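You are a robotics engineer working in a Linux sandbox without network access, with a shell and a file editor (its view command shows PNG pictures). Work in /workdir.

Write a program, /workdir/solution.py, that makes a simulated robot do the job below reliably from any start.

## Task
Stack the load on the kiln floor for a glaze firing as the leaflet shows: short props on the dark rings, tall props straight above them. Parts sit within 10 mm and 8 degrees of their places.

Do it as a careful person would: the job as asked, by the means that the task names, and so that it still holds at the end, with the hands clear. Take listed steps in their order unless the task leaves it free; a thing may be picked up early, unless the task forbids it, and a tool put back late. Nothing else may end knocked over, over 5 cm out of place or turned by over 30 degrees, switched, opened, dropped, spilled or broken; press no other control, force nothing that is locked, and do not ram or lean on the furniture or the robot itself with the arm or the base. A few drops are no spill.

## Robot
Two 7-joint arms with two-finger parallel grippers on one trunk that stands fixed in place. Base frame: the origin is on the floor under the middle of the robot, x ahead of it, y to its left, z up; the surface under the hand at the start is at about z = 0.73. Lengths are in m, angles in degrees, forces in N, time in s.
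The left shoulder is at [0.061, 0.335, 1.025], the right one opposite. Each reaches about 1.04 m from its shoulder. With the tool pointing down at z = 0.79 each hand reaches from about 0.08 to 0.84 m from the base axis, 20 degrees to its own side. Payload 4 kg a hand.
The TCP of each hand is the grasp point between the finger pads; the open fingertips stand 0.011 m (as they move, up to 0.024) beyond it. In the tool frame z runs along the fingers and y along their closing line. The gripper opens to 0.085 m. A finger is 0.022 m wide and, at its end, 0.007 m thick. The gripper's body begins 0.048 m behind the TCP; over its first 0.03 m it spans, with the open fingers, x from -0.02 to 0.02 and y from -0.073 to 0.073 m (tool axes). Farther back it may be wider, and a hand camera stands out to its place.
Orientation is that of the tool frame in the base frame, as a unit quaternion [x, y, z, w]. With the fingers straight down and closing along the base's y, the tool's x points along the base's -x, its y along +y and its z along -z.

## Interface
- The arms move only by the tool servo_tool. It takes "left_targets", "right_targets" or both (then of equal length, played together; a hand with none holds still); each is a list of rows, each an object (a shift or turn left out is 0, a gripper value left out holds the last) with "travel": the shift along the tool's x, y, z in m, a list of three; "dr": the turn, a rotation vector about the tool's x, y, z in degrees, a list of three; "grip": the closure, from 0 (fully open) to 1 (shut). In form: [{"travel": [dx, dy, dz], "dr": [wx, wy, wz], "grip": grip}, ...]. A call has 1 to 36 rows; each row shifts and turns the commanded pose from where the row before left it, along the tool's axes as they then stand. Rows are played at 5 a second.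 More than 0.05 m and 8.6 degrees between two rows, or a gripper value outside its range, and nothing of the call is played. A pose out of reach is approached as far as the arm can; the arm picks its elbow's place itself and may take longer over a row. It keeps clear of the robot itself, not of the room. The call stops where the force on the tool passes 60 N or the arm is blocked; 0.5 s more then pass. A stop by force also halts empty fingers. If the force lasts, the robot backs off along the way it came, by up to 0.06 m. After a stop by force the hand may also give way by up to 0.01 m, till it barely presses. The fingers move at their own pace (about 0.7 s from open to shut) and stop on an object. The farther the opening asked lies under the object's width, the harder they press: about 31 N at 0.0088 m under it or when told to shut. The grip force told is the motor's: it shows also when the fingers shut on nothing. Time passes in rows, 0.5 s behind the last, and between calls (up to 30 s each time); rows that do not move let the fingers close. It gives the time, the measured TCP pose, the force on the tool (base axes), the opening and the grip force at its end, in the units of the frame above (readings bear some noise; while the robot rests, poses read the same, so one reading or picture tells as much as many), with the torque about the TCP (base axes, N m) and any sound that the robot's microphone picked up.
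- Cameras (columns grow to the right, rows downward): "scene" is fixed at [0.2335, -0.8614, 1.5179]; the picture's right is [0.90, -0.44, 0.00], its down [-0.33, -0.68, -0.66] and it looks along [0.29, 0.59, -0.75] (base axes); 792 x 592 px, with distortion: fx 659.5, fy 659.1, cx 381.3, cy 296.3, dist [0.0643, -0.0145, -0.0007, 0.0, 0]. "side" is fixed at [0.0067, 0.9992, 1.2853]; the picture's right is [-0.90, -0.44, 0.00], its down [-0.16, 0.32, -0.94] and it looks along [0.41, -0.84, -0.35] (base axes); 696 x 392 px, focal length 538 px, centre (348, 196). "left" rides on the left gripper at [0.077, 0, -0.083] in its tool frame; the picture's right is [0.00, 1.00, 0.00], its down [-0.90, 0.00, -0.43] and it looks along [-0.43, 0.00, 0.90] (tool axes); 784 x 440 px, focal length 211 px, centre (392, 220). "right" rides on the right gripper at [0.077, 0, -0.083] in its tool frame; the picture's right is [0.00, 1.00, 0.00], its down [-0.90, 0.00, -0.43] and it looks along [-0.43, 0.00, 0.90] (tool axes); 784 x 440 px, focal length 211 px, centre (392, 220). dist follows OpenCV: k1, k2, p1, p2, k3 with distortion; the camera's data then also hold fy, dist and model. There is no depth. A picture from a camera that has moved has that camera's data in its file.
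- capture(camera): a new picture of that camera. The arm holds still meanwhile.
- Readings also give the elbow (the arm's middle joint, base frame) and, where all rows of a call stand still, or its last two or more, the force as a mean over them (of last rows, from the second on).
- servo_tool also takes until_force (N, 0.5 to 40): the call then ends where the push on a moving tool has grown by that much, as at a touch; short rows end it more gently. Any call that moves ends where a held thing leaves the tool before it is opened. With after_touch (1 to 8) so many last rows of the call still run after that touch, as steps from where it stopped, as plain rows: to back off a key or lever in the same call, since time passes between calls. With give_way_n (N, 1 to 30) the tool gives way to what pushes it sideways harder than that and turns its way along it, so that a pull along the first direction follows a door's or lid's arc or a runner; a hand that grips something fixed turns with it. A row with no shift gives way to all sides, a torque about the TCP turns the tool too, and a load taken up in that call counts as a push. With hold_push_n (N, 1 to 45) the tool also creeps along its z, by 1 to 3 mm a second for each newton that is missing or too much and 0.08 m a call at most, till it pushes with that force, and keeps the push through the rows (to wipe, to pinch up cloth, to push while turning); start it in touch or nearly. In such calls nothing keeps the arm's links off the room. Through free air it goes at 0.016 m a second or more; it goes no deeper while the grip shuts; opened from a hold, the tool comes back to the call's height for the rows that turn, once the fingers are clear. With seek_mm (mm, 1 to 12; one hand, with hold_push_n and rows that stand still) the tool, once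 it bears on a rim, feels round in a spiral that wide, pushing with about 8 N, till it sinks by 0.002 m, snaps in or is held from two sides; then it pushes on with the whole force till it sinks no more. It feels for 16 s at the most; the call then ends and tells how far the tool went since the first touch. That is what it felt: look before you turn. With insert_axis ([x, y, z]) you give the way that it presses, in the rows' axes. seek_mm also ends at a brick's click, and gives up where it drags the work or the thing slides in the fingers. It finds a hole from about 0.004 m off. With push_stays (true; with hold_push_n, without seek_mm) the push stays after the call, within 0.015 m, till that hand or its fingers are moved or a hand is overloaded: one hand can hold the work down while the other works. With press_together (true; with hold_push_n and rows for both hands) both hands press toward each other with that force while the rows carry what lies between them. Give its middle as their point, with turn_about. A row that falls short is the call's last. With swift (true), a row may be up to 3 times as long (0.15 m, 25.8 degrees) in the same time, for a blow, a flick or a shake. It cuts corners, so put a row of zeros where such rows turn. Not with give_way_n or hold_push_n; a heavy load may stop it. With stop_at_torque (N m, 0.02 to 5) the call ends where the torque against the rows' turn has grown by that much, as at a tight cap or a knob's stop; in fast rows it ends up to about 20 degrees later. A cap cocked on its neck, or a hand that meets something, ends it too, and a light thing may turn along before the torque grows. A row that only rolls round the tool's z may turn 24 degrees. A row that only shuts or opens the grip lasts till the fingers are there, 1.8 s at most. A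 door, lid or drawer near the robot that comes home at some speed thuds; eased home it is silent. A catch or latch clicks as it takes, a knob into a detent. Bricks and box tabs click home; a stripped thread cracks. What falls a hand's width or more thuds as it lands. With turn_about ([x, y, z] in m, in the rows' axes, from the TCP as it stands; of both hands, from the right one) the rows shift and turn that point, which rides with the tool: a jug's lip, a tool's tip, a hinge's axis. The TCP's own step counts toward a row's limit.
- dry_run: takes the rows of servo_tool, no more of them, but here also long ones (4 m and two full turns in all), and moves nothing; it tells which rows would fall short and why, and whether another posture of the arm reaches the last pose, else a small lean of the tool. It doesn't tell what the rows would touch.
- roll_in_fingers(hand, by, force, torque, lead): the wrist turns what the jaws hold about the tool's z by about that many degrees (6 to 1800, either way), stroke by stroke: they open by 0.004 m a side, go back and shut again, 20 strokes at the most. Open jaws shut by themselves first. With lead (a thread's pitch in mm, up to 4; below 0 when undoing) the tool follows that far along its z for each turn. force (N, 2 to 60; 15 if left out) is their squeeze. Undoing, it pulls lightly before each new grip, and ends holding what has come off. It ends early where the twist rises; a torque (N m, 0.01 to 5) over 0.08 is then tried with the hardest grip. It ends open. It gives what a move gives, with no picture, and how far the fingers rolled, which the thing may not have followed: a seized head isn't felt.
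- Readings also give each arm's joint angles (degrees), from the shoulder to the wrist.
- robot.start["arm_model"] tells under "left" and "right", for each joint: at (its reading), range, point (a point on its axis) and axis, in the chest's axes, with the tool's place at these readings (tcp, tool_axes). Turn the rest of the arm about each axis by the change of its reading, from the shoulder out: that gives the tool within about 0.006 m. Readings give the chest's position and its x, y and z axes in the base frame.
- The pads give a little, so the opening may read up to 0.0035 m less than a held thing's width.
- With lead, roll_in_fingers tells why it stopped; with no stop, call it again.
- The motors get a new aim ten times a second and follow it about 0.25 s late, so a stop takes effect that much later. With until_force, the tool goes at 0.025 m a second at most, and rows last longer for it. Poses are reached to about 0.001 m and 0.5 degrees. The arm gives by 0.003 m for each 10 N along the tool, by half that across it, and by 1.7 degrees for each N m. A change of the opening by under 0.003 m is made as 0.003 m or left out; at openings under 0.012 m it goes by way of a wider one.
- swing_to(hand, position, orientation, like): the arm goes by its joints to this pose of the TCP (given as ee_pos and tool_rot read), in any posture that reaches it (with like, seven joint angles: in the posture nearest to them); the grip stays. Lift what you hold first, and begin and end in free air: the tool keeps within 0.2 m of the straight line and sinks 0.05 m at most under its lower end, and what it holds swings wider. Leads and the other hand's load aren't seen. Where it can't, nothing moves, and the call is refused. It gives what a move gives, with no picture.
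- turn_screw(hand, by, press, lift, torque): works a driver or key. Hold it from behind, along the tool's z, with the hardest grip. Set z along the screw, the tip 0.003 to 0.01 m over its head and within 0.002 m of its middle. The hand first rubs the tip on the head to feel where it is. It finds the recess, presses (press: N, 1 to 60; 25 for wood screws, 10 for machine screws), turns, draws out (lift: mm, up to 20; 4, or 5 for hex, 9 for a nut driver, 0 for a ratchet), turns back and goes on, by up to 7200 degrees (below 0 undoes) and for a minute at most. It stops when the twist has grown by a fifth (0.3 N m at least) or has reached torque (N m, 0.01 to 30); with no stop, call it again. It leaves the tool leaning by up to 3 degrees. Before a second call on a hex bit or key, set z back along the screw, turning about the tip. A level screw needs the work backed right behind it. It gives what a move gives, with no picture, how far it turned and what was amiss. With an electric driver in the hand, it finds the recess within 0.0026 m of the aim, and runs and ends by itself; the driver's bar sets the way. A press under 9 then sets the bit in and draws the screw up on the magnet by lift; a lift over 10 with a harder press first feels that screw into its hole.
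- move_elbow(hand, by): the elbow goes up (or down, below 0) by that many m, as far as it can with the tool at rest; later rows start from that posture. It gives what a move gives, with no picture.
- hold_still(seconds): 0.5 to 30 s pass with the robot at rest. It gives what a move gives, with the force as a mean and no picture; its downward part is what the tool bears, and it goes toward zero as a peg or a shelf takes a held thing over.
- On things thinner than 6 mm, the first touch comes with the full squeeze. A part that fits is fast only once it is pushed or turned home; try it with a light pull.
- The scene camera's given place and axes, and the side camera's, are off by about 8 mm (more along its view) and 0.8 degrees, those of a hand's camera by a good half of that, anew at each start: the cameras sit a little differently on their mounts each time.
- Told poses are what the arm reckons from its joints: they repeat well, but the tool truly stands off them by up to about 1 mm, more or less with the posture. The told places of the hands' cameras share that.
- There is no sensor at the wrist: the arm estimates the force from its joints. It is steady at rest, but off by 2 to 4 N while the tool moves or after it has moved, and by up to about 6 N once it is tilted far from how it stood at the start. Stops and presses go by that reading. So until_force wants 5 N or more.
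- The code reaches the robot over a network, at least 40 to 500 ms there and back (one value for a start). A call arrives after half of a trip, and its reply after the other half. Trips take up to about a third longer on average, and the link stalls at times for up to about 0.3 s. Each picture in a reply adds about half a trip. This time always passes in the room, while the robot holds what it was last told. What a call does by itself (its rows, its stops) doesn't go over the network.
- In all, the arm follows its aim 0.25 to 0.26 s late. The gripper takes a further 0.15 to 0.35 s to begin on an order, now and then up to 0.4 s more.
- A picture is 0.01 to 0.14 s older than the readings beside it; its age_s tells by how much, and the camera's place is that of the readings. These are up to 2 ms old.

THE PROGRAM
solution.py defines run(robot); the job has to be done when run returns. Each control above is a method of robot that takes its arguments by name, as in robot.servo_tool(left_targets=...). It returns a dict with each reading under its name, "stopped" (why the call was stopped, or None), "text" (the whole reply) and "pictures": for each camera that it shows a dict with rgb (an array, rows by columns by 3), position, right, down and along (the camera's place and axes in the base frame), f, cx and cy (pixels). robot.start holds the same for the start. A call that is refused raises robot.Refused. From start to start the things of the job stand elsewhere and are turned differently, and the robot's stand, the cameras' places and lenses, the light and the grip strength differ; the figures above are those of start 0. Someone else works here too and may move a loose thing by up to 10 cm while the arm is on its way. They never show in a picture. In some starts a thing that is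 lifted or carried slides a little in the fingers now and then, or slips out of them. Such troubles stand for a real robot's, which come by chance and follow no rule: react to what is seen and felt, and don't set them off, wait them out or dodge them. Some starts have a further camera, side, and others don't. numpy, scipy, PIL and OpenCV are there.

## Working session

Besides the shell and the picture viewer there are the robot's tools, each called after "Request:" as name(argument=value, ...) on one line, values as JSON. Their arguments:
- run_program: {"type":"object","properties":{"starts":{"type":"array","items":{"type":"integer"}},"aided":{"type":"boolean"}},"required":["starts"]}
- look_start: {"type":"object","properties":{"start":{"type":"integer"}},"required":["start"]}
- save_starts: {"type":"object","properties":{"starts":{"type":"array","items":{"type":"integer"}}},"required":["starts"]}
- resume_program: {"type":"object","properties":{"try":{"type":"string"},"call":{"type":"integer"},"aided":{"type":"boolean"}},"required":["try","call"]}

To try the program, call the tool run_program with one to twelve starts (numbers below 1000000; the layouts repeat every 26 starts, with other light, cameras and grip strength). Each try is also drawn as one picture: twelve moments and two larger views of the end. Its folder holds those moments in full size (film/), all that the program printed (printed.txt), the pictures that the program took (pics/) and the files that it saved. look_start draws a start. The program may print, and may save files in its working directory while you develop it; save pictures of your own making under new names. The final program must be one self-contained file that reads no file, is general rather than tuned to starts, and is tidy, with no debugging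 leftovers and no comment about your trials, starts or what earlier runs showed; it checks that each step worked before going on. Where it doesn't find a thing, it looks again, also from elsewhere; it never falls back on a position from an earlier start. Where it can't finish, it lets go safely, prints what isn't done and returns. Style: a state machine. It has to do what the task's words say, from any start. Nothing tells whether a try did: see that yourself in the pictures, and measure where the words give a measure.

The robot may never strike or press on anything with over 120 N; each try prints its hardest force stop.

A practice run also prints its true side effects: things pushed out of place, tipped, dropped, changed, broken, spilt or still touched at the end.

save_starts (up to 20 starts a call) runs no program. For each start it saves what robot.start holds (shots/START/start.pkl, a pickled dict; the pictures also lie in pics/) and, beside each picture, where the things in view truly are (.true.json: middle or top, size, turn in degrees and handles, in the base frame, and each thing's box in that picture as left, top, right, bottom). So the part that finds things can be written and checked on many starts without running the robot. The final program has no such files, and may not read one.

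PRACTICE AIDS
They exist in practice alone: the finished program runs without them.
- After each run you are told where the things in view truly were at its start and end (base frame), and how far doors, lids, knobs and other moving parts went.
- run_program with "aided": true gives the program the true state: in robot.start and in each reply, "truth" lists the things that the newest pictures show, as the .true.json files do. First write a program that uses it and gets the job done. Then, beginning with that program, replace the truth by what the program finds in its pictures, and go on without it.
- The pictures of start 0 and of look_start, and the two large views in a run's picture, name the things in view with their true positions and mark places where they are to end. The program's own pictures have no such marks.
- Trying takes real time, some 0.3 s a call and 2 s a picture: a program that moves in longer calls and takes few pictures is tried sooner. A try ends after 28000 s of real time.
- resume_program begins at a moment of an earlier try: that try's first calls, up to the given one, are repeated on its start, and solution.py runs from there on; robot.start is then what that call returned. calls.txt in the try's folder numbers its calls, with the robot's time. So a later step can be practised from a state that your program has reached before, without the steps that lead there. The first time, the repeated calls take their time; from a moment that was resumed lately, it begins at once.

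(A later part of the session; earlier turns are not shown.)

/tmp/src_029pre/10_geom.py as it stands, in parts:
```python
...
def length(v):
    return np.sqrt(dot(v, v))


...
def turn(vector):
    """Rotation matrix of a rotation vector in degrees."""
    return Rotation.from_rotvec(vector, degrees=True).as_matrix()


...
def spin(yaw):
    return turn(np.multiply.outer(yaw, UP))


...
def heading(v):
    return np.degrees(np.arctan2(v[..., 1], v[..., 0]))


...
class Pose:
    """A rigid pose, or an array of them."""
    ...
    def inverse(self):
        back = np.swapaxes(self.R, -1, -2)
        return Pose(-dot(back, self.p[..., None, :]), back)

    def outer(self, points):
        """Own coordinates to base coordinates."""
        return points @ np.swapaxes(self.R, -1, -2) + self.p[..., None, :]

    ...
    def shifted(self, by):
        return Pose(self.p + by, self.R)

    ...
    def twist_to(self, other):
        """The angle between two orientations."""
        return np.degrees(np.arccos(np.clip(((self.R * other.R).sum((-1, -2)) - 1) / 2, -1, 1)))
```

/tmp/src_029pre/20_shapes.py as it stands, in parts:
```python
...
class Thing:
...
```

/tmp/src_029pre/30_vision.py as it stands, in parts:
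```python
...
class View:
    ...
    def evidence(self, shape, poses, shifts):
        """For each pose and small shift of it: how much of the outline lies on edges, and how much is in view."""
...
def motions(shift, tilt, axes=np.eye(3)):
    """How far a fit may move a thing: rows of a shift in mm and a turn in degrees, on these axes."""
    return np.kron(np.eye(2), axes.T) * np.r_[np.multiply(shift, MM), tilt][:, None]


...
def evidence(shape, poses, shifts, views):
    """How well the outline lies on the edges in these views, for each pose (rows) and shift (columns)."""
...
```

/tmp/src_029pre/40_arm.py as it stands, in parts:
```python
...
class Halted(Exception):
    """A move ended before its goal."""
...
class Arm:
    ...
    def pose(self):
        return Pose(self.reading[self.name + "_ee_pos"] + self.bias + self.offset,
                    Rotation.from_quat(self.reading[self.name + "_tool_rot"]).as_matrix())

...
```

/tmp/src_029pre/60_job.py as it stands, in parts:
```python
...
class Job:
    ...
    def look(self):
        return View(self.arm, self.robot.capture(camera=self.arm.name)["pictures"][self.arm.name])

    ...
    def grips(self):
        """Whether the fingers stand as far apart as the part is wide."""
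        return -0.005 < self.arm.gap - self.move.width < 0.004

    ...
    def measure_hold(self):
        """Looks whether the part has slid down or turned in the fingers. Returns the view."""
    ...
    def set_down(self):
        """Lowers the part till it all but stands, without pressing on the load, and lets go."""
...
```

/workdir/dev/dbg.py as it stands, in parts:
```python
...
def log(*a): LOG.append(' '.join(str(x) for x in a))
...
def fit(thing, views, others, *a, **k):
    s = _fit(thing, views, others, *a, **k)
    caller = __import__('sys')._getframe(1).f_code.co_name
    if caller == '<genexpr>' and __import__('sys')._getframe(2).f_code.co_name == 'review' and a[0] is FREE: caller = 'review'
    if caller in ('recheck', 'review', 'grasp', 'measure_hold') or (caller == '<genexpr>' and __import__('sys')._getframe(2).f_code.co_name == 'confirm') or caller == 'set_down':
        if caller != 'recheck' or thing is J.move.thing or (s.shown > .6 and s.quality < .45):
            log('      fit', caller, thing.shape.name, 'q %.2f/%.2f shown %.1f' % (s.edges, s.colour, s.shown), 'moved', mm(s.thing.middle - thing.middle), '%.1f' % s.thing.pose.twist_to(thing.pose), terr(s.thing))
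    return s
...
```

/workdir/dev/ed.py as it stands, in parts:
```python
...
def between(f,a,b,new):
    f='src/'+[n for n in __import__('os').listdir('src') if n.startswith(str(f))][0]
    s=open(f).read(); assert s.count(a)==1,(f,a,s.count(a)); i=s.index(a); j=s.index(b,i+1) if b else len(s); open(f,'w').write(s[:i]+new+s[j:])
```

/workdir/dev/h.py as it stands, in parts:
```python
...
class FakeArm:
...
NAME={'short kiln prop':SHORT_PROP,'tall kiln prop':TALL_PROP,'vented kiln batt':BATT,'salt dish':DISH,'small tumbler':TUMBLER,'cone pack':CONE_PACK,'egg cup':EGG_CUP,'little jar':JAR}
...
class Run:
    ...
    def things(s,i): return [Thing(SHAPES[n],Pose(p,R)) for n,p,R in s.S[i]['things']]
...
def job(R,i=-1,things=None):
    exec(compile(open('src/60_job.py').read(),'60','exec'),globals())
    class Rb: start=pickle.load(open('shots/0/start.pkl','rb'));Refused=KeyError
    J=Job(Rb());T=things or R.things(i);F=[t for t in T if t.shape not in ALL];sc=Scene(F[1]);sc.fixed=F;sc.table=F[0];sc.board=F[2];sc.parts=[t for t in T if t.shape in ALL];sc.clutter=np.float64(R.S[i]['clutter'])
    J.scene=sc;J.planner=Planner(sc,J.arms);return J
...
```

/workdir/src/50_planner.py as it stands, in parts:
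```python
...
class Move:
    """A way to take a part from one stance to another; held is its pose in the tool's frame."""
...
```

```bash
cd /workdir && grep -n "plan cone" runs/030_start122/log.txt; awk '/plan cone/{f=1} f' runs/030_start122/log.txt | head -70 | cut -c1-260
```

```text
120:  plan cone pack [320.9,88.2,756.9] tilt 0 right  [379.0,-50.1,785.9] cost 2.7+3.0 lean 15/15 open 24/16 ease 51/46
  plan cone pack [320.9,88.2,756.9] tilt 0 right  [379.0,-50.1,785.9] cost 2.7+3.0 lean 15/15 open 24/16 ease 51/46
APPROACH t=230 call 113
    pic 42 call 115
      fit recheck cone pack q 0.61/0.43 shown 1.0 moved [-0.0,0.2,0.0] 1.0  err[-0.2,-0.6,0.9] tilt 0/0 dyaw 0.9
    pic 43 call 117
      fit recheck cone pack q 0.60/0.20 shown 0.9 moved [-0.2,-0.0,0.0] 0.6  err[-0.4,-0.6,0.9] tilt 0/0 dyaw 0.3
GRASP t=240 call 117
    pic 44 call 119
      fit grasp cone pack q 0.51/0.00 shown 0.3 moved [0.5,2.4,0.0] 5.1  err[0.1,1.8,0.9] tilt 0/0 dyaw 5.3
  grip 0 off plan [-0.0,0.2,-0.2] 0.3 then [-0.4,-0.0,0.1] 0.3
  gap 44.0 of 44.0 q [54.0, 55.0, -15.0, 78.0, 19.0, 64.0, 8.0]
LIFT t=245 call 120
    pic 45 call 122
      fit measure_hold cone pack q 0.48/0.40 shown 0.9 moved [0.5,-0.1,1.3] 0.0  err[0.8,1.1,1.2] tilt 0/0 dyaw 0.6
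  hold expected err[0.2,1.2,-0.1] tilt 0/0 dyaw 0.6 | change [0.1,-2.8,-1.5] 47 | now err[0.3,-1.6,-1.6] tilt 47/0 dyaw 0.6
SET_DOWN t=246 call 122
    pic 46 call 123
      fit measure_hold cone pack q 0.66/0.53 shown 0.8 moved [0.1,-0.0,-0.1] 0.0  err[0.4,-0.6,-1.7] tilt 47/0 dyaw 0.6
  hold expected err[0.3,-0.6,-1.6] tilt 47/0 dyaw 0.6 | change [0.0,0.0,0.0] 0 | now err[0.3,-0.6,-1.6] tilt 47/0 dyaw 0.6
  !! Halted the cone pack has turned in the fingers
RECOVER t=246 call 123
    pic 47 call 125
      fit measure_hold cone pack q 0.67/1.00 shown 0.8 moved [-0.0,0.0,-0.1] 0.0  err[-0.4,-1.0,-0.9] tilt 47/0 dyaw 0.6
  hold expected err[-0.4,-1.0,-0.7] tilt 47/0 dyaw 0.6 | change [0.0,0.0,0.0] 0 | now err[-0.4,-1.0,-0.7] tilt 47/0 dyaw 0.6
  cpu 4
CARRY t=248 call 125
    call 126 servo_tool stopped: None | ['right hand out of reach, approached as far as the arm can: row 7 (row 7: joint 6 at its end (1 is at the shoulder); short by 0.001 m and 3.0 degrees)', "right joints allow a turn about the tool's z of: [200.0, -150.0]"
  short by [-0.3,-3.2,47.7] 16.4 [70.0, 75.0, 17.0, 31.0, 1.0, 118.0, 24.0] ['right hand out of reach, approached as far as the arm can: row 7 (row 7: joint 6 at its end (1 is at the shoulder); short by 0.001 m and 3.0 degrees)', "right joints allow a turn abo
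  !! FellShort the right arm fell short
RECOVER t=255 call 126
    call 127 servo_tool stopped: None | ['right hand out of reach, approached as far as the arm can: row 1 (row 1: joint 6 at its end (1 is at the shoulder); short by 0.009 m and 1.0 degrees)', "right joints allow a turn about the tool's z of: [200.0, -150.0]"
  short by [0.0,0.6,-9.7] 0.6 [71.0, 74.0, 22.0, 32.0, -3.0, 118.0, 25.0] ['right hand out of reach, approached as far as the arm can: row 1 (row 1: joint 6 at its end (1 is at the shoulder); short by 0.009 m and 1.0 degrees)', "right joints allow a turn about
    pic 48 call 128
      fit measure_hold cone pack q 0.41/1.00 shown 0.8 moved [-0.1,0.0,0.4] 0.0  err[-0.4,-2.4,-0.5] tilt 17/30 dyaw 0.5
  hold expected err[-0.3,-2.4,-0.8] tilt 17/30 dyaw 0.5 | change [0.0,0.0,0.0] 0 | now err[-0.3,-2.4,-0.8] tilt 17/30 dyaw 0.5
CARRY t=255 call 128
    call 129 servo_tool stopped: None | ['right hand out of reach, approached as far as the arm can: row 3 (row 3: joint 6 at its end (1 is at the shoulder); short by 0.001 m and 5.0 degrees)', "right joints allow a turn about the tool's z of: [200.0, -150.0]"
  short by [-0.5,-3.4,58.1] 16.9 [70.0, 74.0, 18.0, 32.0, 0.0, 117.0, 24.0] ['right hand out of reach, approached as far as the arm can: row 3 (row 3: joint 6 at its end (1 is at the shoulder); short by 0.001 m and 5.0 degrees)', "right joints allow a turn abo
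  !! FellShort the right arm fell short
RECOVER t=257 call 129
    call 130 servo_tool stopped: None | ['right hand out of reach, approached as far as the arm can: row 1 (row 1: joint 6 at its end (1 is at the shoulder); short by 0.009 m and 1.0 degrees)', "right joints allow a turn about the tool's z of: [200.0, -150.0]"
  short by [0.5,2.1,-8.3] 0.8 [69.0, 73.0, 12.0, 32.0, 5.0, 118.0, 22.0] ['right hand out of reach, approached as far as the arm can: row 1 (row 1: joint 6 at its end (1 is at the shoulder); short by 0.009 m and 1.0 degrees)', "right joints allow a turn about 
    pic 49 call 131
      fit measure_hold cone pack q 0.40/1.00 shown 0.8 moved [-0.1,0.0,0.5] 0.0  err[-0.0,-2.1,-0.7] tilt 18/30 dyaw 0.5
  hold expected err[0.0,-2.1,-1.1] tilt 18/30 dyaw 0.5 | change [0.0,0.0,0.0] 0 | now err[0.0,-2.1,-1.1] tilt 18/30 dyaw 0.5
CARRY t=258 call 131
    call 132 servo_tool stopped: None | ['right hand out of reach, approached as far as the arm can: row 3 (row 3: joint 6 at its end (1 is at the shoulder); short by 0.009 m and 6.0 degrees)', "right joints allow a turn about the tool's z of: [200.0, -150.0]"
  short by [0.3,-2.3,69.1] 17.5 [70.0, 73.0, 18.0, 32.0, 0.0, 118.0, 24.0] ['right hand out of reach, approached as far as the arm can: row 3 (row 3: joint 6 at its end (1 is at the shoulder); short by 0.009 m and 6.0 degrees)', "right joints allow a turn abou
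  !! FellShort the right arm fell short
RECOVER t=259 call 132
    call 133 servo_tool stopped: None | ['right hand out of reach, approached as far as the arm can: row 1 (row 1: joint 6 at its end (1 is at the shoulder); short by 0.012 m and 0.0 degrees)', "right joints allow a turn about the tool's z of: [200.0, -150.0]"
  short by [-0.5,-0.5,-12.2] 0.7 [71.0, 72.0, 22.0, 34.0, -2.0, 117.0, 26.0] ['right hand out of reach, approached as far as the arm can: row 1 (row 1: joint 6 at its end (1 is at the shoulder); short by 0.012 m and 0.0 degrees)', "right joints allow a turn ab
    pic 50 call 134
      fit measure_hold cone pack q 0.48/0.53 shown 0.8 moved [0.0,-0.0,-4.8] 0.0  err[-0.1,-1.5,-5.9] tilt 18/29 dyaw -0.0
  hold expected err[-0.1,-1.5,-1.1] tilt 18/29 dyaw -0.0 | change [0.0,-0.0,-4.8] 0 | now err[-0.1,-1.5,-5.9] tilt 18/29 dyaw -0.0
CARRY t=260 call 134
    call 135 servo_tool stopped: None | ['right hand out of reach, approached as far as the arm can: row 3 (row 3: joint 6 at its end (1 is at the shoulder); short by 0.011 m and 6.0 degrees)', "right joints allow a turn about the tool's z of: [200.0, -150.0]"
  short by [-0.4,-3.9,71.2] 17.9 [71.0, 72.0, 19.0, 33.0, -0.0, 117.0, 25.0] ['right hand out of reach, approached as far as the arm can: row 3 (row 3: joint 6 at its end (1 is at the shoulder); short by 0.011 m and 6.0 degrees)', "right joints allow a turn ab
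  !! FellShort the right arm fell short
RECOVER t=261 call 135
    call 136 servo_tool stopped: None | ['right hand out of reach, approached as far as the arm can: row 1 (row 1: joint 6 at its end (1 is at the shoulder); short by 0.012 m and 1.0 degrees)', "right joints allow a turn about the tool's z of: [200.0, -150.0]"
  short by [-0.1,-0.2,-12.4] 0.3 [72.0, 71.0, 23.0, 34.0, -3.0, 117.0, 26.0] ['right hand out of reach, approached as far as the arm can: row 1 (row 1: joint 6 at its end (1 is at the shoulder); short by 0.012 m and 1.0 degrees)', "right joints allow a turn ab
    pic 51 call 137
      fit measure_hold cone pack q 0.48/0.49 shown 0.8 moved [-0.0,0.0,-0.5] 0.0  err[-0.1,-1.4,-6.9] tilt 18/29 dyaw 1.0
  hold expected err[-0.1,-1.4,-6.4] tilt 18/29 dyaw 1.0 | change [0.0,0.0,0.0] 0 | now err[-0.1,-1.4,-6.4] tilt 18/29 dyaw 1.0
CARRY t=262 call 137
    call 138 servo_tool stopped: None | ['right hand out of reach, approached as far as the arm can: row 3 (row 3: joint 6 at its end (1 is at the shoulder); short by 0.017 m and 4.0 degrees)', "right joints allow a turn about the tool's z of: [200.0, -150.0]"
  short by [-0.1,-3.5,77.5] 18.2 [72.0, 71.0, 23.0, 34.0, -3.0, 117.0, 26.0] ['right hand out of reach, approached as far as the arm can: row 3 (row 3: joint 6 at its end (1 is at the shoulder); short by 0.017 m and 4.0 degrees)', "right joints allow a turn ab
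  !! FellShort the right arm fell short
RECOVER t=263 call 138
```

```bash
cd /workdir && cat src/30_vision.py; cat dev/h.py
```

```text
# ---------------------------------------------------------------------------------------------
# Seeing
# ---------------------------------------------------------------------------------------------

def lookup(image, columns, rows, method=cv2.INTER_LINEAR):
    """The image at pixels that come as two tables; zero outside it."""
    (top, bottom), (left, right) = (np.clip([at.min() - 2, at.max() + 4], [0, 1], [size - 1, size]).astype(int)
                                    for at, size in zip((rows, columns), image.shape))
    return cv2.remap(np.float32(image[top:bottom, left:right]), columns - np.float32(left), rows - np.float32(top), method)


def sample(image, pixels, method=cv2.INTER_LINEAR):
    """The image at any array of pixels."""
    flat = np.float32(pixels.reshape(-1, 2))
    columns, rows = (np.resize(at, (len(at) // 256 + 1, 256)) for at in flat.T)
    found = lookup(image, columns, rows, method).reshape((-1,) + image.shape[2:])
    return found[:len(flat)].reshape(pixels.shape[:-1] + image.shape[2:])


def doubled(v):
    """Cosine and sine of twice a direction's angle, so that opposite directions are the same."""
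    x, y = v[..., 0], v[..., 1]
    return np.stack([x * x - y * y, 2 * x * y], -1) / np.maximum(x * x + y * y, 1e-18)[..., None]


def colour_match(hsv, colour):
    """From 0 to 1."""
    hsv, (hue, tolerance, least, most) = np.float32(hsv), colour
    off = np.abs(wrap(hsv[..., 0] - hue)) / tolerance
    return np.clip(np.minimum(2.5 - 1.5 * off, 1 + np.minimum(hsv[..., 1] - least, most - hsv[..., 1]) / 0.06), 0, 1)


class View:
    """A picture from a hand's camera, with its edges and colours worked out. The tensor holds the
    edges' doubled direction and their power, in units of the faintest edge that counts."""

    def __init__(self, arm, picture):
        self.arm, self.tool, self.gap = arm, arm.pose, arm.gap
        axes = np.transpose([picture["right"], picture["down"], picture["along"]])
        self.told = Pose(picture["position"], Rotation.from_matrix(axes).as_matrix())
        self.f, self.centre = picture["f"], np.array([picture["cx"], picture["cy"]]) - 0.5
        image = cv2.GaussianBlur(picture["rgb"].astype(np.float32), (0, 0), 0.8)
        grey, hsv = image.mean(-1), cv2.cvtColor(cv2.GaussianBlur(image, (0, 0), 1.0), cv2.COLOR_RGB2HSV)[..., :2]
        light = cv2.GaussianBlur(grey, (0, 0), 3)[..., None] + 30
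        gx, gy = (cv2.Sobel(image, -1, *order, scale=1 / 8) / light for order in ((1, 0), (0, 1)))
        power = dot(gx, gx) + dot(gy, gy)
        self.faint = max(0.012, 2 * float(np.sqrt(np.median(power))))
        tensor = np.dstack([dot(gx, gx) - dot(gy, gy), 2 * dot(gx, gy)])
        field = cv2.GaussianBlur(tensor / (power[..., None] + (1.5 * self.faint) ** 2), (0, 0), 1.0)
        busy = cv2.blur(length(field), (51, 51)) - length(cv2.blur(field, (51, 51)))
        self.grey, self.hsv, self.busy, self.tensor = map(np.float16, (grey, hsv, busy, tensor / self.faint ** 2))
        self.mount()
        self.open = self.past_fingers()
        self.field = np.float16(np.dstack([field * self.open[..., None], self.open]))

    def mount(self):
        """Takes over the arm's calibration."""
        self.camera = self.told.shifted(self.arm.offset) @ Pose(self.arm.mount[:3], turn(self.arm.mount[3:]))

    def past_fingers(self):
        """A mask of the pixels that the fingers leave open."""
        mask = np.ones(self.grey.shape, np.uint8)
        round_about = spin(np.arange(0, 360, 45))[:, :2, 0]
        for spheres in hand_parts(self.gap)[:7]:
            pixels, depth = self.project(self.tool.outer(spheres[:, :3]))
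            ring = pixels[:, None] + round_about * (self.f * spheres[:, 3] / depth + 2)[:, None, None]
            cv2.fillConvexPoly(mask, cv2.convexHull(np.int32(ring.reshape(-1, 2))), 0)
        mask[[0, 1, -2, -1]] = mask[:, [0, 1, -2, -1]] = 0
        return mask

    def project(self, points):
        local = self.camera.inner(points.reshape(-1, 3)).reshape(points.shape)
        depth = np.maximum(local[..., 2], 0.005)
        return local[..., :2] / depth[..., None] * self.f + self.centre, depth

    def slant(self, point):
        return angle(point - self.camera.p, self.camera.axis)

    def sees(self, points):
        return sample(self.open, self.project(points)[0], cv2.INTER_NEAREST) > 0

    def across(self, points, tangents, steps):
        """Pixels at these steps across each edge, and how fast a shift of its point moves it that way."""
        pixels, depth = self.project(points)
        side = unit(np.cross(points - self.camera.p, tangents))
        normal = (side @ self.camera.R)[:, :2]
        gain = side * (self.f / depth / np.maximum(length(normal), 0.1))[:, None]
        return pixels[:, None] + steps[:, None] * unit(normal)[:, None], normal, gain

    def edges(self, points, tangents, width, dark_lines=False):
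        """For each point: its gain, the pixels to the likeliest edge within a width, and how sure that is."""
        steps = np.arange(-width - 1, width + 1.1, 0.5)
        pixels, normal, gain = self.across(points, tangents, steps)
        if dark_lines:
            apart = 2 * unit(normal)[:, None]
            a, b, c = (sample(self.grey, pixels + k * apart, cv2.INTER_CUBIC) for k in (-1, 0, 1))
            response = np.maximum((a + c) / 2 - b, 0) / (b + 30) / 2 / self.faint
        else:
            response = np.sqrt(np.maximum(dot(sample(self.tensor, pixels, cv2.INTER_CUBIC), doubled(normal)[:, None]), 0))
        before, here, after = response[:, :-2], response[:, 1:-1], response[:, 2:]
        sure = (here >= before) * (here > after) * here ** 2 / (here ** 2 + 1)
        best = np.arange(len(here)), np.argmax(sure * here ** 0.3 * np.exp(-0.5 * (steps[1:-1] / width) ** 2), 1)
        bend = np.maximum(2 * here - before - after, 1e-9)[best]
        return gain, steps[1:-1][best[1]] + 0.25 * np.clip((after - before)[best] / bend, -1, 1), sure[best]

    def unhidden(self, points, things):
        """Whether the camera sees these points past the fingers and these things."""
        seen, ray = self.sees(points), unit(self.camera.p - points)
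        middle, sight = points.mean(0), unit(ray.mean(0))
        reach = length(points - middle).max()
        near = [t for t in things if length(np.cross(t.middle - middle, sight)) < t.shape.radius + reach]
        far = np.full(len(points), 0.002)
        for step in np.linspace(0.0015, 0.008, 12) if near else ():
            free = np.min([t.distance(points + ray * far[:, None]) for t in near], 0)
            seen &= (free > -0.0006) | (far > length(self.camera.p - points))
            far += np.maximum(free, step)
        return seen

    def outline(self, thing, others):
        """The points, tangents and weights of a thing's edges that are in sight, and their share of all."""
        points, tangents, weights = thing.shape.outline(thing.pose.inner(self.camera.p[None]))
        points, tangents, weights = points[weights > 0], tangents[weights > 0], weights[weights > 0]
        seen = self.unhidden(thing.pose.outer(points), [thing] + others) if len(points) else weights > 0
        return points[seen], tangents[seen], weights[seen], weights[seen].sum() / max(weights.sum(), 1)

    def vents(self):
        """Pairs of rays to the middles of two oblong gaps in one plain, pale face."""
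        plain = (length(np.float32(self.tensor)) < 4) & (colour_match(self.hsv, BATT.colour) > 0.5)
        contours, tree = cv2.findContours(np.uint8(plain), cv2.RETR_CCOMP, cv2.CHAIN_APPROX_SIMPLE)
        gaps = []
        for index, contour in enumerate(contours):
            middle, sides, _ = cv2.minAreaRect(contour)
            if tree[0, index, 3] >= 0 and cv2.contourArea(contour) > max(120, 0.7 * np.prod(sides)):
                gaps.append((tree[0, index, 3], np.r_[middle - self.centre, self.f], np.sqrt(np.prod(sides))))
        return [unit(np.array([a, b])) @ self.camera.R.T for (face, a, one), (same, b, other) in itertools.combinations(gaps, 2)
                if face == same and 0.9 * max(one, other) < length(b - a) < 2 * min(one, other)]

    def evidence(self, shape, poses, shifts):
        """For each pose and small shift of it: how much of the outline lies on edges, and how much is in view."""
        points, tangents, weights = shape.outline(poses.inner(self.camera.p[None]))
        keep = np.arange(len(poses))[:, None], np.argsort(-weights, 1)[:, :(weights > 0).sum(1).max()]
        local = self.camera.inverse() @ poses
        points, tangents = local.outer(points[keep]), tangents[keep] @ np.swapaxes(local.R, -1, -2)
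        wanted = np.float32(np.dstack([doubled(np.cross(points, tangents)), points[..., 0] * 0]) * weights[keep][..., None])
        x, y, z = (np.float32(points[:, None, :, i]) + np.float32(shifts @ self.camera.R[:, i, None]) for i in range(3))
        zoom = np.float32(self.f) / np.maximum(z, 0.005)
        columns, rows = ((a * zoom + np.float32(c)).reshape(-1, a.shape[-1]) for a, c in zip((x, y), self.centre))
        found = lookup(self.field, columns, rows).reshape(x.shape + (3,))
        return np.einsum("pski,pki->ps", found, wanted, optimize=True), np.einsum("psk,pk->ps", found[..., 2], weights[keep])


@dataclass
class Sighting:
    """A thing as fitted to pictures: how well edges and colour bear it out, how many whole
    outlines' worth of it was in sight, and how many edge points that makes."""
    thing: Thing
    edges: float = 0.0
    colour: float = 0.0
    shown: float = 0.0
    points: float = 0.0

    @property
    def quality(self):
        return self.edges * min(1.0, 0.3 + self.colour)


def motions(shift, tilt, axes=np.eye(3)):
    """How far a fit may move a thing: rows of a shift in mm and a turn in degrees, on these axes."""
    return np.kron(np.eye(2), axes.T) * np.r_[np.multiply(shift, MM), tilt][:, None]


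FREE = motions((15, 15, 8), (20, 20, 20))
SLIDING = motions((15, 15, 0), (0, 0, 15))


def fit(thing, views, others, loose=FREE, widths=(5, 3, 2, 1.5)):
    """Moves a thing, as far as it is loose, till its outline lies on the edges in the views."""
    shape, middle, moved, now = thing.shape, thing.middle, np.zeros(len(loose)), thing
    if not shape.period:
        loose = np.c_[loose[:, :3], loose[:, 3:] - np.outer(loose[:, 3:] @ thing.pose.axis, thing.pose.axis)]
    for index, width in enumerate(widths):
        if index % 2 == 0:
            outlines = [(view, *view.outline(now, others)) for view in views]
            outlines = [o for o in outlines if o[4] > 0.15]
        if not outlines:
            return Sighting(thing)
        found = [view.edges(now.pose.outer(points), tangents @ now.pose.R.T, width) for view, points, tangents, *_ in outlines]
        gains, offs, sure = map(np.concatenate, zip(*found))
        points, weights = (np.concatenate([o[i] for o in outlines]) for i in (1, 3))
        slopes = np.c_[gains, np.radians(np.cross(now.pose.outer(points) - now.middle, gains))] @ loose.T
        trust = sure * weights
        step = np.zeros(len(loose))
        for scale in np.linspace(width, max(width / 3, 0.6), 4):
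            weighted = slopes.T * (trust / (1 + ((offs - slopes @ step) / scale) ** 2)) / max(1.0, width / 2) ** 2
            step = np.linalg.solve(weighted @ slopes + np.eye(len(loose)), weighted @ offs - moved)
        moved += step
        shift, twist = np.split(moved @ loose, 2)
        R = turn(twist) @ thing.pose.R
        now = Thing(shape, Pose(middle + shift - R @ shape.middle, R))
    matched = trust * np.exp(-0.5 * (offs - slopes @ step) ** 2)
    edges = matched.sum() / (weights.sum() + 3)
    if len(outlines) > 1:
        # An outline has to match in every direction, which one along a mere straight edge doesn't.
        some, every = ((unit(gains).T * share) @ unit(gains) + np.eye(3) for share in (matched, weights))
        edges = min(edges, 1.35 * np.linalg.eigvals(np.linalg.solve(every, some)).real.min())
    colour = 1.0
    if shape.colour:
        matches = []
        for view, points, *_ in outlines:
            inside = 0.8 * points[points[:, 2] <= shape.coloured] + 0.1 * shape.coloured * UP
            matches.extend(colour_match(sample(view.hsv, view.project(now.pose.outer(inside))[0], cv2.INTER_NEAREST), shape.colour))
        colour = sum(matches) / max(len(matches), 1)
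    return Sighting(now, edges, colour, sum(o[4] for o in outlines), weights.sum())


def evidence(shape, poses, shifts, views):
    """How well the outline lies on the edges in these views, for each pose (rows) and shift (columns)."""
    scores = []
    for some in np.array_split(shifts, len(shifts) * len(poses) // 4000 + 1):
        found, shown = np.sum([view.evidence(shape, poses, some) for view in views], 0)
        scores.append(found / (shown + 10))
    return np.hstack(scores)


def grid(middle, reach, step):
    """Level points round a middle, as far as a reach in x and y."""
    x, y = np.meshgrid(*(np.arange(-far, far + step / 2, step) for far in reach))
    return middle + np.c_[x.ravel(), y.ravel(), 0 * x.ravel()]


def best_fit(shape, places, turns, views, others, loose=FREE):
    """Searches all of these places and turns for a single thing."""
    scores = evidence(shape, Pose(places.mean(0), turns), places - places.mean(0), views)
    best = np.unravel_index(np.argsort(-scores.ravel())[:8], scores.shape)
    return max((fit(Thing(shape, Pose(places[j], turns[i])), views, others, loose, (8, 5, 3, 2, 1.5)) for i, j in zip(*best)),
               key=lambda sighting: sighting.quality)


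def jiggled(thing, views):
    """The thing, turned and shifted a little where that puts its outline on more edges."""
    steps = np.array(list(itertools.product((0, -1, 1), repeat=3)))
    turns, shifts = turn(14.0 * steps) @ thing.pose.R, 0.003 * steps
    poses = Pose(thing.middle - turns @ thing.shape.middle, turns)
    i, j = np.unravel_index(np.argmax(evidence(thing.shape, poses, shifts, views)), (len(turns), len(shifts)))
    return Thing(thing.shape, poses[i].shifted(shifts[j]))


def calibrate(floor, views):
    """Finds the floor and a camera's place on its mount together. Returns the misfit in pixels."""
    arm, prior = views[0].arm, np.array([0.05, 0.05, 0.05, 20] + [0.008] * 3 + [0.8] * 3) ** -2.0
    for width in (40, 28, 20, 14, 10, 7, 6, 4, 3, 2, 2):
        edges = RINGS if width < 7 else FLOOR.edges
        points, tangents = floor.pose.outer(edges[:, 0]), edges[:, 1] @ floor.pose.R.T
        slopes, offs, trust = [], [], []
        for view in views:
            gain, off, sure = view.edges(points, tangents, width, dark_lines=width < 7)
            slopes.append(np.c_[gain, np.radians(np.cross(points - floor.pose.p, gain))[:, 2],
                                -gain @ view.told.R, -np.radians(np.cross(points - view.camera.p, gain)) @ view.told.R])
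            offs.append(off)
            trust.append(sure * view.sees(points))
        slopes, offs, trust = map(np.concatenate, (slopes, offs, trust))
        step = np.zeros(len(prior))
        for scale in np.linspace(width, max(width / 4, 0.4), 5):
            weighted = slopes.T * (trust / (1 + ((offs - slopes @ step) / scale) ** 2)) / width ** 2
            step = np.linalg.solve(weighted @ slopes + np.diag(prior), weighted @ offs - prior * np.r_[np.zeros(4), arm.mount])
        floor.pose = Pose(floor.pose.p + step[:3], spin(step[3]) @ floor.pose.R)
        arm.mount = arm.mount + step[4:]
        for view in views:
            view.mount()
    return np.median(np.abs(offs)[trust > 0]) if trust.any() else np.inf
import pickle,glob,time,sys,os
for f in sorted(glob.glob('src/[1-5]*.py')): exec(compile(open(f).read(),f,'exec'))
class FakeArm:
    def __init__(s,name): s.name=name;s.mount=np.zeros(6);s.offset=np.zeros(3)
def load(run,arms=None):
    D=pickle.load(open(f'runs/{run}/shots.pkl','rb'));arms=arms or {n:FakeArm(n) for n in('left','right')};V=[]
    for s in D['shots']:
        a=arms[s['cam']];r=s['read']
        a.pose=Pose(r[a.name+'_ee_pos'],Rotation.from_quat(r[a.name+'_tool_rot']).as_matrix());a.gap=r[a.name+'_finger_gap']
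        v=View(a,s['pic']);v.tag=s['tag'];v.rgb=s['pic']['rgb'];V.append(v)
    return D['truth'],V,arms
RUNS=['008_start1','008_start3']+['012_start%d'%i for i in(2,4,6,8,9,11,13,15,16,20)]
def draw(v,things,z=2,others=()):
    im=cv2.resize(np.uint8(np.clip(v.rgb if hasattr(v,'rgb') else v.image,0,255))[:,:,::-1],None,fx=z,fy=z,interpolation=cv2.INTER_CUBIC).copy()
    for t in things:
        p,_,w,_=v.outline(t,[o for o in others if o is not t])
        if len(p):
          for q,ww in zip(v.project(t.pose.outer(p))[0],w): cv2.circle(im,tuple(np.int32((q+.5)*z)),1 if z>2 else 0,(0,255,0) if ww>.6 else (255,255,0),-1)
    return im
def crop(v,t,half=45,z=4,others=()):
    im=np.pad(draw(v,[t],z,others),((half*z,)*2,(half*z,)*2,(0,0)));u=np.int32(np.clip(v.project(t.middle[None])[0][0],0,[783,439])*z)
    return im[u[1]:u[1]+2*half*z,u[0]:u[0]+2*half*z].copy()
def sheet(ims,cols,out='view/a.png'):
    ims=list(ims)
    while len(ims)%cols: ims.append(ims[0]*0)
    cv2.imwrite(out,np.vstack([np.hstack(ims[i:i+cols]) for i in range(0,len(ims),cols)]))
def truefloor(T):
    F=[t for t in T if 'floor' in t['name']][0];c=np.array(F['centre'])-spin(F['yaw'])@[0,-.007,0];c[2]=.739
    return c,F['yaw']
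def loadcal(run):
    T,V,arms=load(run);c,yaw=truefloor(T);fl=Thing(FLOOR,Pose(c,spin(yaw)))
    for a in arms.values(): calibrate(fl,[v for v in V if v.tag in('cal',) and v.arm is a])
    T,V,arms=load(run,arms)
    for v in V: v.mount()
    for v in V: v.mount()
    return T,V,fl
def ortho(V,z,x0,x1,y0,y1,k=1000):
    X,Y=np.meshgrid(np.arange(x1,x0,-1/k),np.arange(y1,y0,-1/k),indexing='ij');P=np.stack([X,Y,0*X+z],-1)
    A=np.array([np.where(v.sees(P)[...,None],sample(v.rgb,v.project(P)[0]),np.nan) for v in V])
    import warnings;warnings.simplefilter('ignore')
    return np.uint8(np.nan_to_num(np.nanmedian(A,0)))[:,:,::-1].copy()
ALL=[SHORT_PROP]*3+[TALL_PROP]*3+[BATT,DISH,TUMBLER]*2+[CONE_PACK,EGG_CUP,CUP,DISC,JAR,LID,VASE]
NAME={'short kiln prop':SHORT_PROP,'tall kiln prop':TALL_PROP,'vented kiln batt':BATT,'salt dish':DISH,'small tumbler':TUMBLER,'cone pack':CONE_PACK,'egg cup':EGG_CUP,'little jar':JAR}
def dump(sc,run): pickle.dump(dict(fixed=[(t.shape.name,t.pose.p,t.pose.R) for t in sc.fixed],parts=[(t.shape.name,t.pose.p,t.pose.R) for t in sc.parts],clutter=sc.clutter),open(f'dev/sc_{run}.pkl','wb'))
def undump(run):
    D=pickle.load(open(f'dev/sc_{run}.pkl','rb'));S={s.name:s for s in ALL+[TABLE,BOARD,FLOOR,LEAFLET,BATTENS]}
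    F=[Thing(S[n],Pose(p,R)) for n,p,R in D['fixed']];sc=Scene(F[1]);sc.fixed=F;sc.table=F[0];sc.board=F[2];sc.parts=[Thing(S[n],Pose(p,R)) for n,p,R in D['parts']];sc.clutter=D['clutter'];return sc
SHAPES={s.name:s for s in ALL+[TABLE,BOARD,FLOOR,LEAFLET,BATTENS]}
class Run:
    def __init__(s,run):
        s.dir=sorted(glob.glob(f'runs/{run}*'),key=len)[0];s.S=pickle.load(open(s.dir+'/shots.pkl','rb'));s.files=sorted(f for f in glob.glob(s.dir+'/pics/*.png') if not os.path.basename(f).startswith('000_'));s.arms={n:FakeArm(n) for n in('left','right')}
        for x in s.S: s.arms[x['cam']].mount=x['mount'];s.arms[x['cam']].offset=x.get('offset',np.zeros(3))
    def rgb(s,i): return cv2.imread(s.files[i])[:,:,::-1].copy()
    def view(s,i):
        x=s.S[i];a=s.arms[x['cam']];a.pose=Pose(*x['tool']);a.gap=x['gap'];rgb=s.rgb(i);v=View(a,dict(x['pic'],rgb=rgb));v.rgb=rgb;v.i=i;v.truth=x['truth'];v.state=x['state'];return v
    def things(s,i): return [Thing(SHAPES[n],Pose(p,R)) for n,p,R in s.S[i]['things']]
def truething(q):
    sh=NAME[q['name']];return Thing(sh,Pose(np.array(q['centre'])-UP*(sh.height/2 if sh is not CONE_PACK else .017),spin(float(q['yaw']))))
def zoom(v,things,size=380,half=None,others=(),at=None):
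    c=things[0].middle if at is None else at;h=half or max(20,int(211*(things[0].shape.radius+.012)/length(v.camera.p-c)));u=np.int32(np.clip(v.project(c[None])[0][0],0,[783,439]));k=size/(2*h)
    im=np.pad(v.rgb,((h,h),(h,h),(0,0)))[u[1]:u[1]+2*h,u[0]:u[0]+2*h,::-1];im=cv2.resize(np.uint8(255*(im/255)**.7),(size,size),interpolation=cv2.INTER_CUBIC)
    for t in things:
        p,_,w,_=v.outline(t,[o for o in others if o is not t])
        if len(p):
            for q,ww in zip(v.project(t.pose.outer(p))[0],w): cv2.circle(im,tuple(np.int32((q+.5-u+h)*k)),1,(0,255,0) if ww>.6 else (255,255,0),-1)
    cv2.putText(im,str(getattr(v,'i',''))+' '+getattr(v,'state',''),(2,14),0,.5,(0,255,255));return im
def job(R,i=-1,things=None):
    exec(compile(open('src/60_job.py').read(),'60','exec'),globals())
    class Rb: start=pickle.load(open('shots/0/start.pkl','rb'));Refused=KeyError
    J=Job(Rb());T=things or R.things(i);F=[t for t in T if t.shape not in ALL];sc=Scene(F[1]);sc.fixed=F;sc.table=F[0];sc.board=F[2];sc.parts=[t for t in T if t.shape in ALL];sc.clutter=np.float64(R.S[i]['clutter'])
    J.scene=sc;J.planner=Planner(sc,J.arms);return J
def say(J,m):
    if not m: return 'None'
    if isinstance(m,Push): return 'push %s %s by %s lean %.0f axis %s cost %.1f'%(m.arm.name,(m.start.p*1e3).round(),(m.shift*1e3).round(),angle(m.start.axis,-UP),m.start.axis.round(2),m.cost)
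    a,b=m.tool(m.pick.part),m.tool(m.place.part)
    return '%s %s tilt %.0f %s -> %s tilt %.0f cost %.1f+%.1f lean %.0f/%.0f width %.0f'%(m.thing.shape.name,(m.thing.middle*1e3).round(),m.thing.tilt,m.arm.name,(m.place.part.p*1e3).round(),angle(m.place.part.axis,UP),m.pick.cost,m.place.cost,angle(a.axis,-UP),angle(b.axis,-UP),m.width*1e3)
def nextplan(J):
    J.slot=next(s for s in LOAD if not J.seated(s));t=time.process_time()
    try: m=J.plan(J.slot);return say(J,m)+' %.0fs'%(time.process_time()-t)
    except Stuck as e: return str(e)
```

```bash
cd /workdir && for f in runs/*/log.txt; do grep -H "hold expected" $f | awk -F'|' '{split($2,a," "); if (a[3]+0>4) print}' ; done | cut -c1-200 | head -60; echo; cat runs/*/log.txt | grep -c "hold expected"; echo; cat runs/*/log.txt | grep "hold expected" | grep -o "^.*| change" | grep -oE "tilt [0-9]+/[0-9]+" | awk -F'[ /]' '{d=$2-$3; if(d<0)d=-d; if(d>8 && (180-$2-$3>8 || 180-$2-$3<-8)) print}' | sort | uniq -c | sort -rn | head -20
```

```text
runs/015_start10/log.txt:  hold expected err[-1.4,1.2,-0.1] tilt 92/90 | change [1.7,0.1,2.4] 12 | now err[0.3,1.3,2.3] tilt 92/90
runs/015_start10/log.txt:  hold expected err[-1.1,0.0,2.1] tilt 90/88 | change [-0.8,-0.5,-5.5] 10 | now err[-1.9,-0.5,-3.4] tilt 80/88
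runs/015_start15/log.txt:  hold expected err[0.0,-2.8,4.4] tilt 29/14 | change [-0.0,2.6,-4.0] 13 | now err[0.0,-0.2,0.5] tilt 15/14
runs/015_start2/log.txt:  hold expected | change [0.0,1.1,-1.6] 7 | now
runs/015_start2/log.txt:  hold expected | change [0.1,-0.3,3.2] 16 | now
runs/015_start7/log.txt:  hold expected | change [1.5,-1.7,-4.2] 23 | now
runs/015_start7/log.txt:  hold expected | change [-0.3,0.4,4.9] 14 | now
runs/015_start7/log.txt:  hold expected | change [-0.1,0.6,1.5] 7 | now
runs/015_start7/log.txt:  hold expected | change [0.0,0.7,2.4] 9 | now
runs/015_start7/log.txt:  hold expected | change [-0.0,0.6,2.6] 11 | now
runs/015_start7/log.txt:  hold expected | change [0.2,0.1,2.6] 8 | now
runs/017_start24/log.txt:  hold expected err[-0.4,1.8,2.7] tilt 90/88 | change [0.2,-4.8,3.6] 12 | now err[-0.2,-3.0,6.3] tilt 102/88
runs/018_start60/log.txt:  hold expected err[-1.6,-7.4,15.4] tilt 89/73 | change [0.8,7.8,-13.9] 12 | now err[-0.8,0.3,1.5] tilt 77/73
runs/021_start63/log.txt:  hold expected | change [9.6,2.8,-16.0] 16 | now
runs/021_start66/log.txt:  hold expected err[0.3,1.5,1.5] tilt 90/81 | change [0.3,-0.3,-0.0] 9 | now err[0.6,1.1,1.4] tilt 81/81
runs/021_start69/log.txt:  hold expected | change [-0.3,7.0,-11.2] 15 | now
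runs/025_start76/log.txt:  hold expected | change [3.0,-3.4,-6.5] 40 | now
runs/025_start76/log.txt:  hold expected | change [-2.3,2.8,4.9] 40 | now
runs/025_start76/log.txt:  hold expected | change [-3.5,-0.7,-5.6] 40 | now
runs/025_start79/log.txt:  hold expected err[-0.4,-0.9,-0.7] tilt 80/86 | change [0.1,1.3,0.2] 5 | now err[-0.3,0.4,-0.5] tilt 85/86
runs/030_start122/log.txt:  hold expected err[0.2,1.2,-0.1] tilt 0/0 dyaw 0.6 | change [0.1,-2.8,-1.5] 47 | now err[0.3,-1.6,-1.6] tilt 47/0 dyaw 0.6

2660

      2 tilt 47/0
      2 tilt 19/29
      2 tilt 18/29
      1 tilt 99/90
      1 tilt 90/81
      1 tilt 90/76
      1 tilt 89/73
      1 tilt 29/14
      1 tilt 19/28
      1 tilt 18/30
      1 tilt 17/30
      1 tilt 102/88
```

```bash
cd /workdir && python3 - <<'E'
exec(open('dev/ed.py').read())
between(60,'    def measure_hold(self):','    def set_down(self):','''    def measure_hold(self):
        """Looks whether the part has slid down or turned in the fingers. Returns the view."""
        if not self.grips():
            raise Halted("the %s has slipped out" % self.move.thing.shape.name)
        arm, move, view = self.arm, self.move, self.look()
        expected, others = Thing(move.thing.shape, arm.pose @ move.held), self.scene.things(move.thing)
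        level = spin(heading(arm.pose.R[:, 1]) - 90)
        sighting = fit(expected, [view], others, motions((0, 0.5, 4), (0, 0, 0), level), (8, 5, 3, 2, 1.5))
        changed = length(sighting.thing.middle - expected.middle) > 0.0012
        if sighting.quality < 0.5:
            turns = turn(np.outer([0, -10, 10, -20, 20], level[:, 1])) @ expected.pose.R
            slips = np.array([level @ [x, 0, z] for x in np.arange(-0.012, 0.013, 0.002) for z in np.arange(-0.024, 0.005, 0.002)])
            poses = Pose(expected.middle - turns @ expected.shape.middle, turns)
            i, j = np.unravel_index(np.argmax(evidence(expected.shape, poses, slips, [view])), (len(turns), len(slips)))
            turned = max((fit(start, [view], others, motions((3, 0.5, 3), (0, 8, 0), level))
                          for start in (sighting.thing, Thing(expected.shape, poses[i].shifted(slips[j])))),
                         key=lambda other: other.quality)
            if turned.quality > max(sighting.quality + 0.15, 0.45) and turned.thing.pose.twist_to(expected.pose) < 25:
                sighting, changed = turned, True
        if changed and sighting.quality > 0.35:
            move.held = arm.pose.inverse() @ sighting.thing.pose
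        move.thing.pose = arm.pose @ move.held
        return view

''')
E
grep -n "def between" -A6 dev/ed.py; grep -n "def set_down" src/60_job.py
cat > dev/t22.py <<'E'
exec(open('dev/h.py').read())
import re
def one(R,i):
    x=R.S[i]
    if x['focus'] is None or x['held'] is None: return
    T=R.things(i);J=job(R,i,T);v=R.view(i);a=FakeArm(x['cam']);a.pose=Pose(*x['tool']);a.gap=x['gap'];J.arm=a
    th=T[x['focus']];J.move=Move(a,th,Pose(*x['held']),a.gap,None);J.look=lambda:v
    e=Thing(th.shape,a.pose@J.move.held);J.measure_hold()
    c=[q for q in x['truth'] if NAME.get(q['name']) is th.shape]
    q=min(c,key=lambda q:length(e.middle-q['centre'])) if c else None
    return th,e,q
for run in sys.argv[1:]:
    R=Run(run);L=open(R.dir+'/log.txt').read().split('\n');last=None
    for l in L:
        m=re.match(r'\s+pic (\d+)',l)
        if m: last=int(m[1])
        if 'hold expected' in l:
            old=l.split('| change')[1].split('|')[0]
            try: r=one(R,last)
            except Exception as ex: print(run,last,'ERR',ex);continue
            if not r: continue
            th,e,q=r;d=(th.middle-e.middle)*1e3;tw=th.pose.twist_to(e.pose);o=np.array(eval(old.split()[0]));otw=float(old.split()[1])
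            if length(d-o)>1.0 or abs(tw-otw)>3 or tw>3:
                print(run,last,R.S[last]['state'],th.shape.name,'old',old,'new',d.round(1),round(tw),'| true',(np.array(q['centre'])-e.middle).round(4)*1e3 if q else None,'tilt',round(e.tilt),round(th.tilt),q and q['tilt'])
E
(timeout 550 python3 dev/t22.py 030_start122 025_start76 025_start79 021_start63 021_start66 > /tmp/a.txt 2>&1 &  timeout 550 python3 dev/t22.py 021_start69 018_start60 017_start24 025_start69 > /tmp/b.txt 2>&1; wait); cat /tmp/a.txt /tmp/b.txt | cut -c1-200
```

```text
4:def between(f,a,b,new):
5-    f='src/'+[n for n in __import__('os').listdir('src') if n.startswith(str(f))][0]
6-    s=open(f).read(); assert s.count(a)==1,(f,a,s.count(a)); i=s.index(a); j=s.index(b,i+1) if b else len(s); open(f,'w').write(s[:i]+new+s[j:])
483:    def set_down(self):
<function run at 0x7f62fc8789a0> 45 lift cone pack old  [0.1,-2.8,-1.5] 47  new [ 0.6 -0.1  1.3] 0 | true [-0.2 -1.2  0.1] tilt 0 0 0
<function run at 0x7f62fd2996c0> 165 lift cup old  [3.0,-3.4,-6.5] 40  new [ 2.8 -3.1 -5.9] 10 | true None tilt 93 93 None
<function run at 0x7f62fc898900> 167 set_down cup old  [-2.3,2.8,4.9] 40  new [0. 0. 0.] 0 | true None tilt 93 93 None
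<function run at 0x7f62fc89dee0> 177 set_down cup old  [-3.5,-0.7,-5.6] 40  new [-3.6 -0.7 -5.6] 0 | true None tilt 90 90 None
<function run at 0x7f62fc815da0> 208 lift jar old  [0.1,1.3,0.2] 5  new [0.1 1.3 0.2] 5 | true [0.4 0.9 0.7] tilt 80 85 86
<function run at 0x7f62fc815e40> 179 lift lid old  [9.6,2.8,-16.0] 16  new [ 8.1  2.4 -8.7] 2 | true None tilt 0 2 None
<function run at 0x7f62fc80b560> 101 lift egg cup old  [0.3,-0.3,-0.0] 9  new [ 0.3 -0.3 -0. ] 9 | true [-0.3 -1.5 -1.5] tilt 90 81 81
<function run at 0x7fad3bf9d3a0> 148 lift disc old  [-0.3,7.0,-11.2] 15  new [ -0.3   6.7 -10.7] 14 | true None tilt 0 14 None
<function run at 0x7fad3beda980> 149 lift jar old  [0.8,7.8,-13.9] 12  new [  0.7   8.8 -10.5] 18 | true [  1.6   7.4 -15.4] tilt 89 71 73
<function run at 0x7fad3bed8720> 108 lift tumbler old  [0.2,-4.8,3.6] 12  new [ 0.1 -6.1 -6.4] 15 | true [ 0.4 -1.8 -2.7] tilt 90 75 88
```

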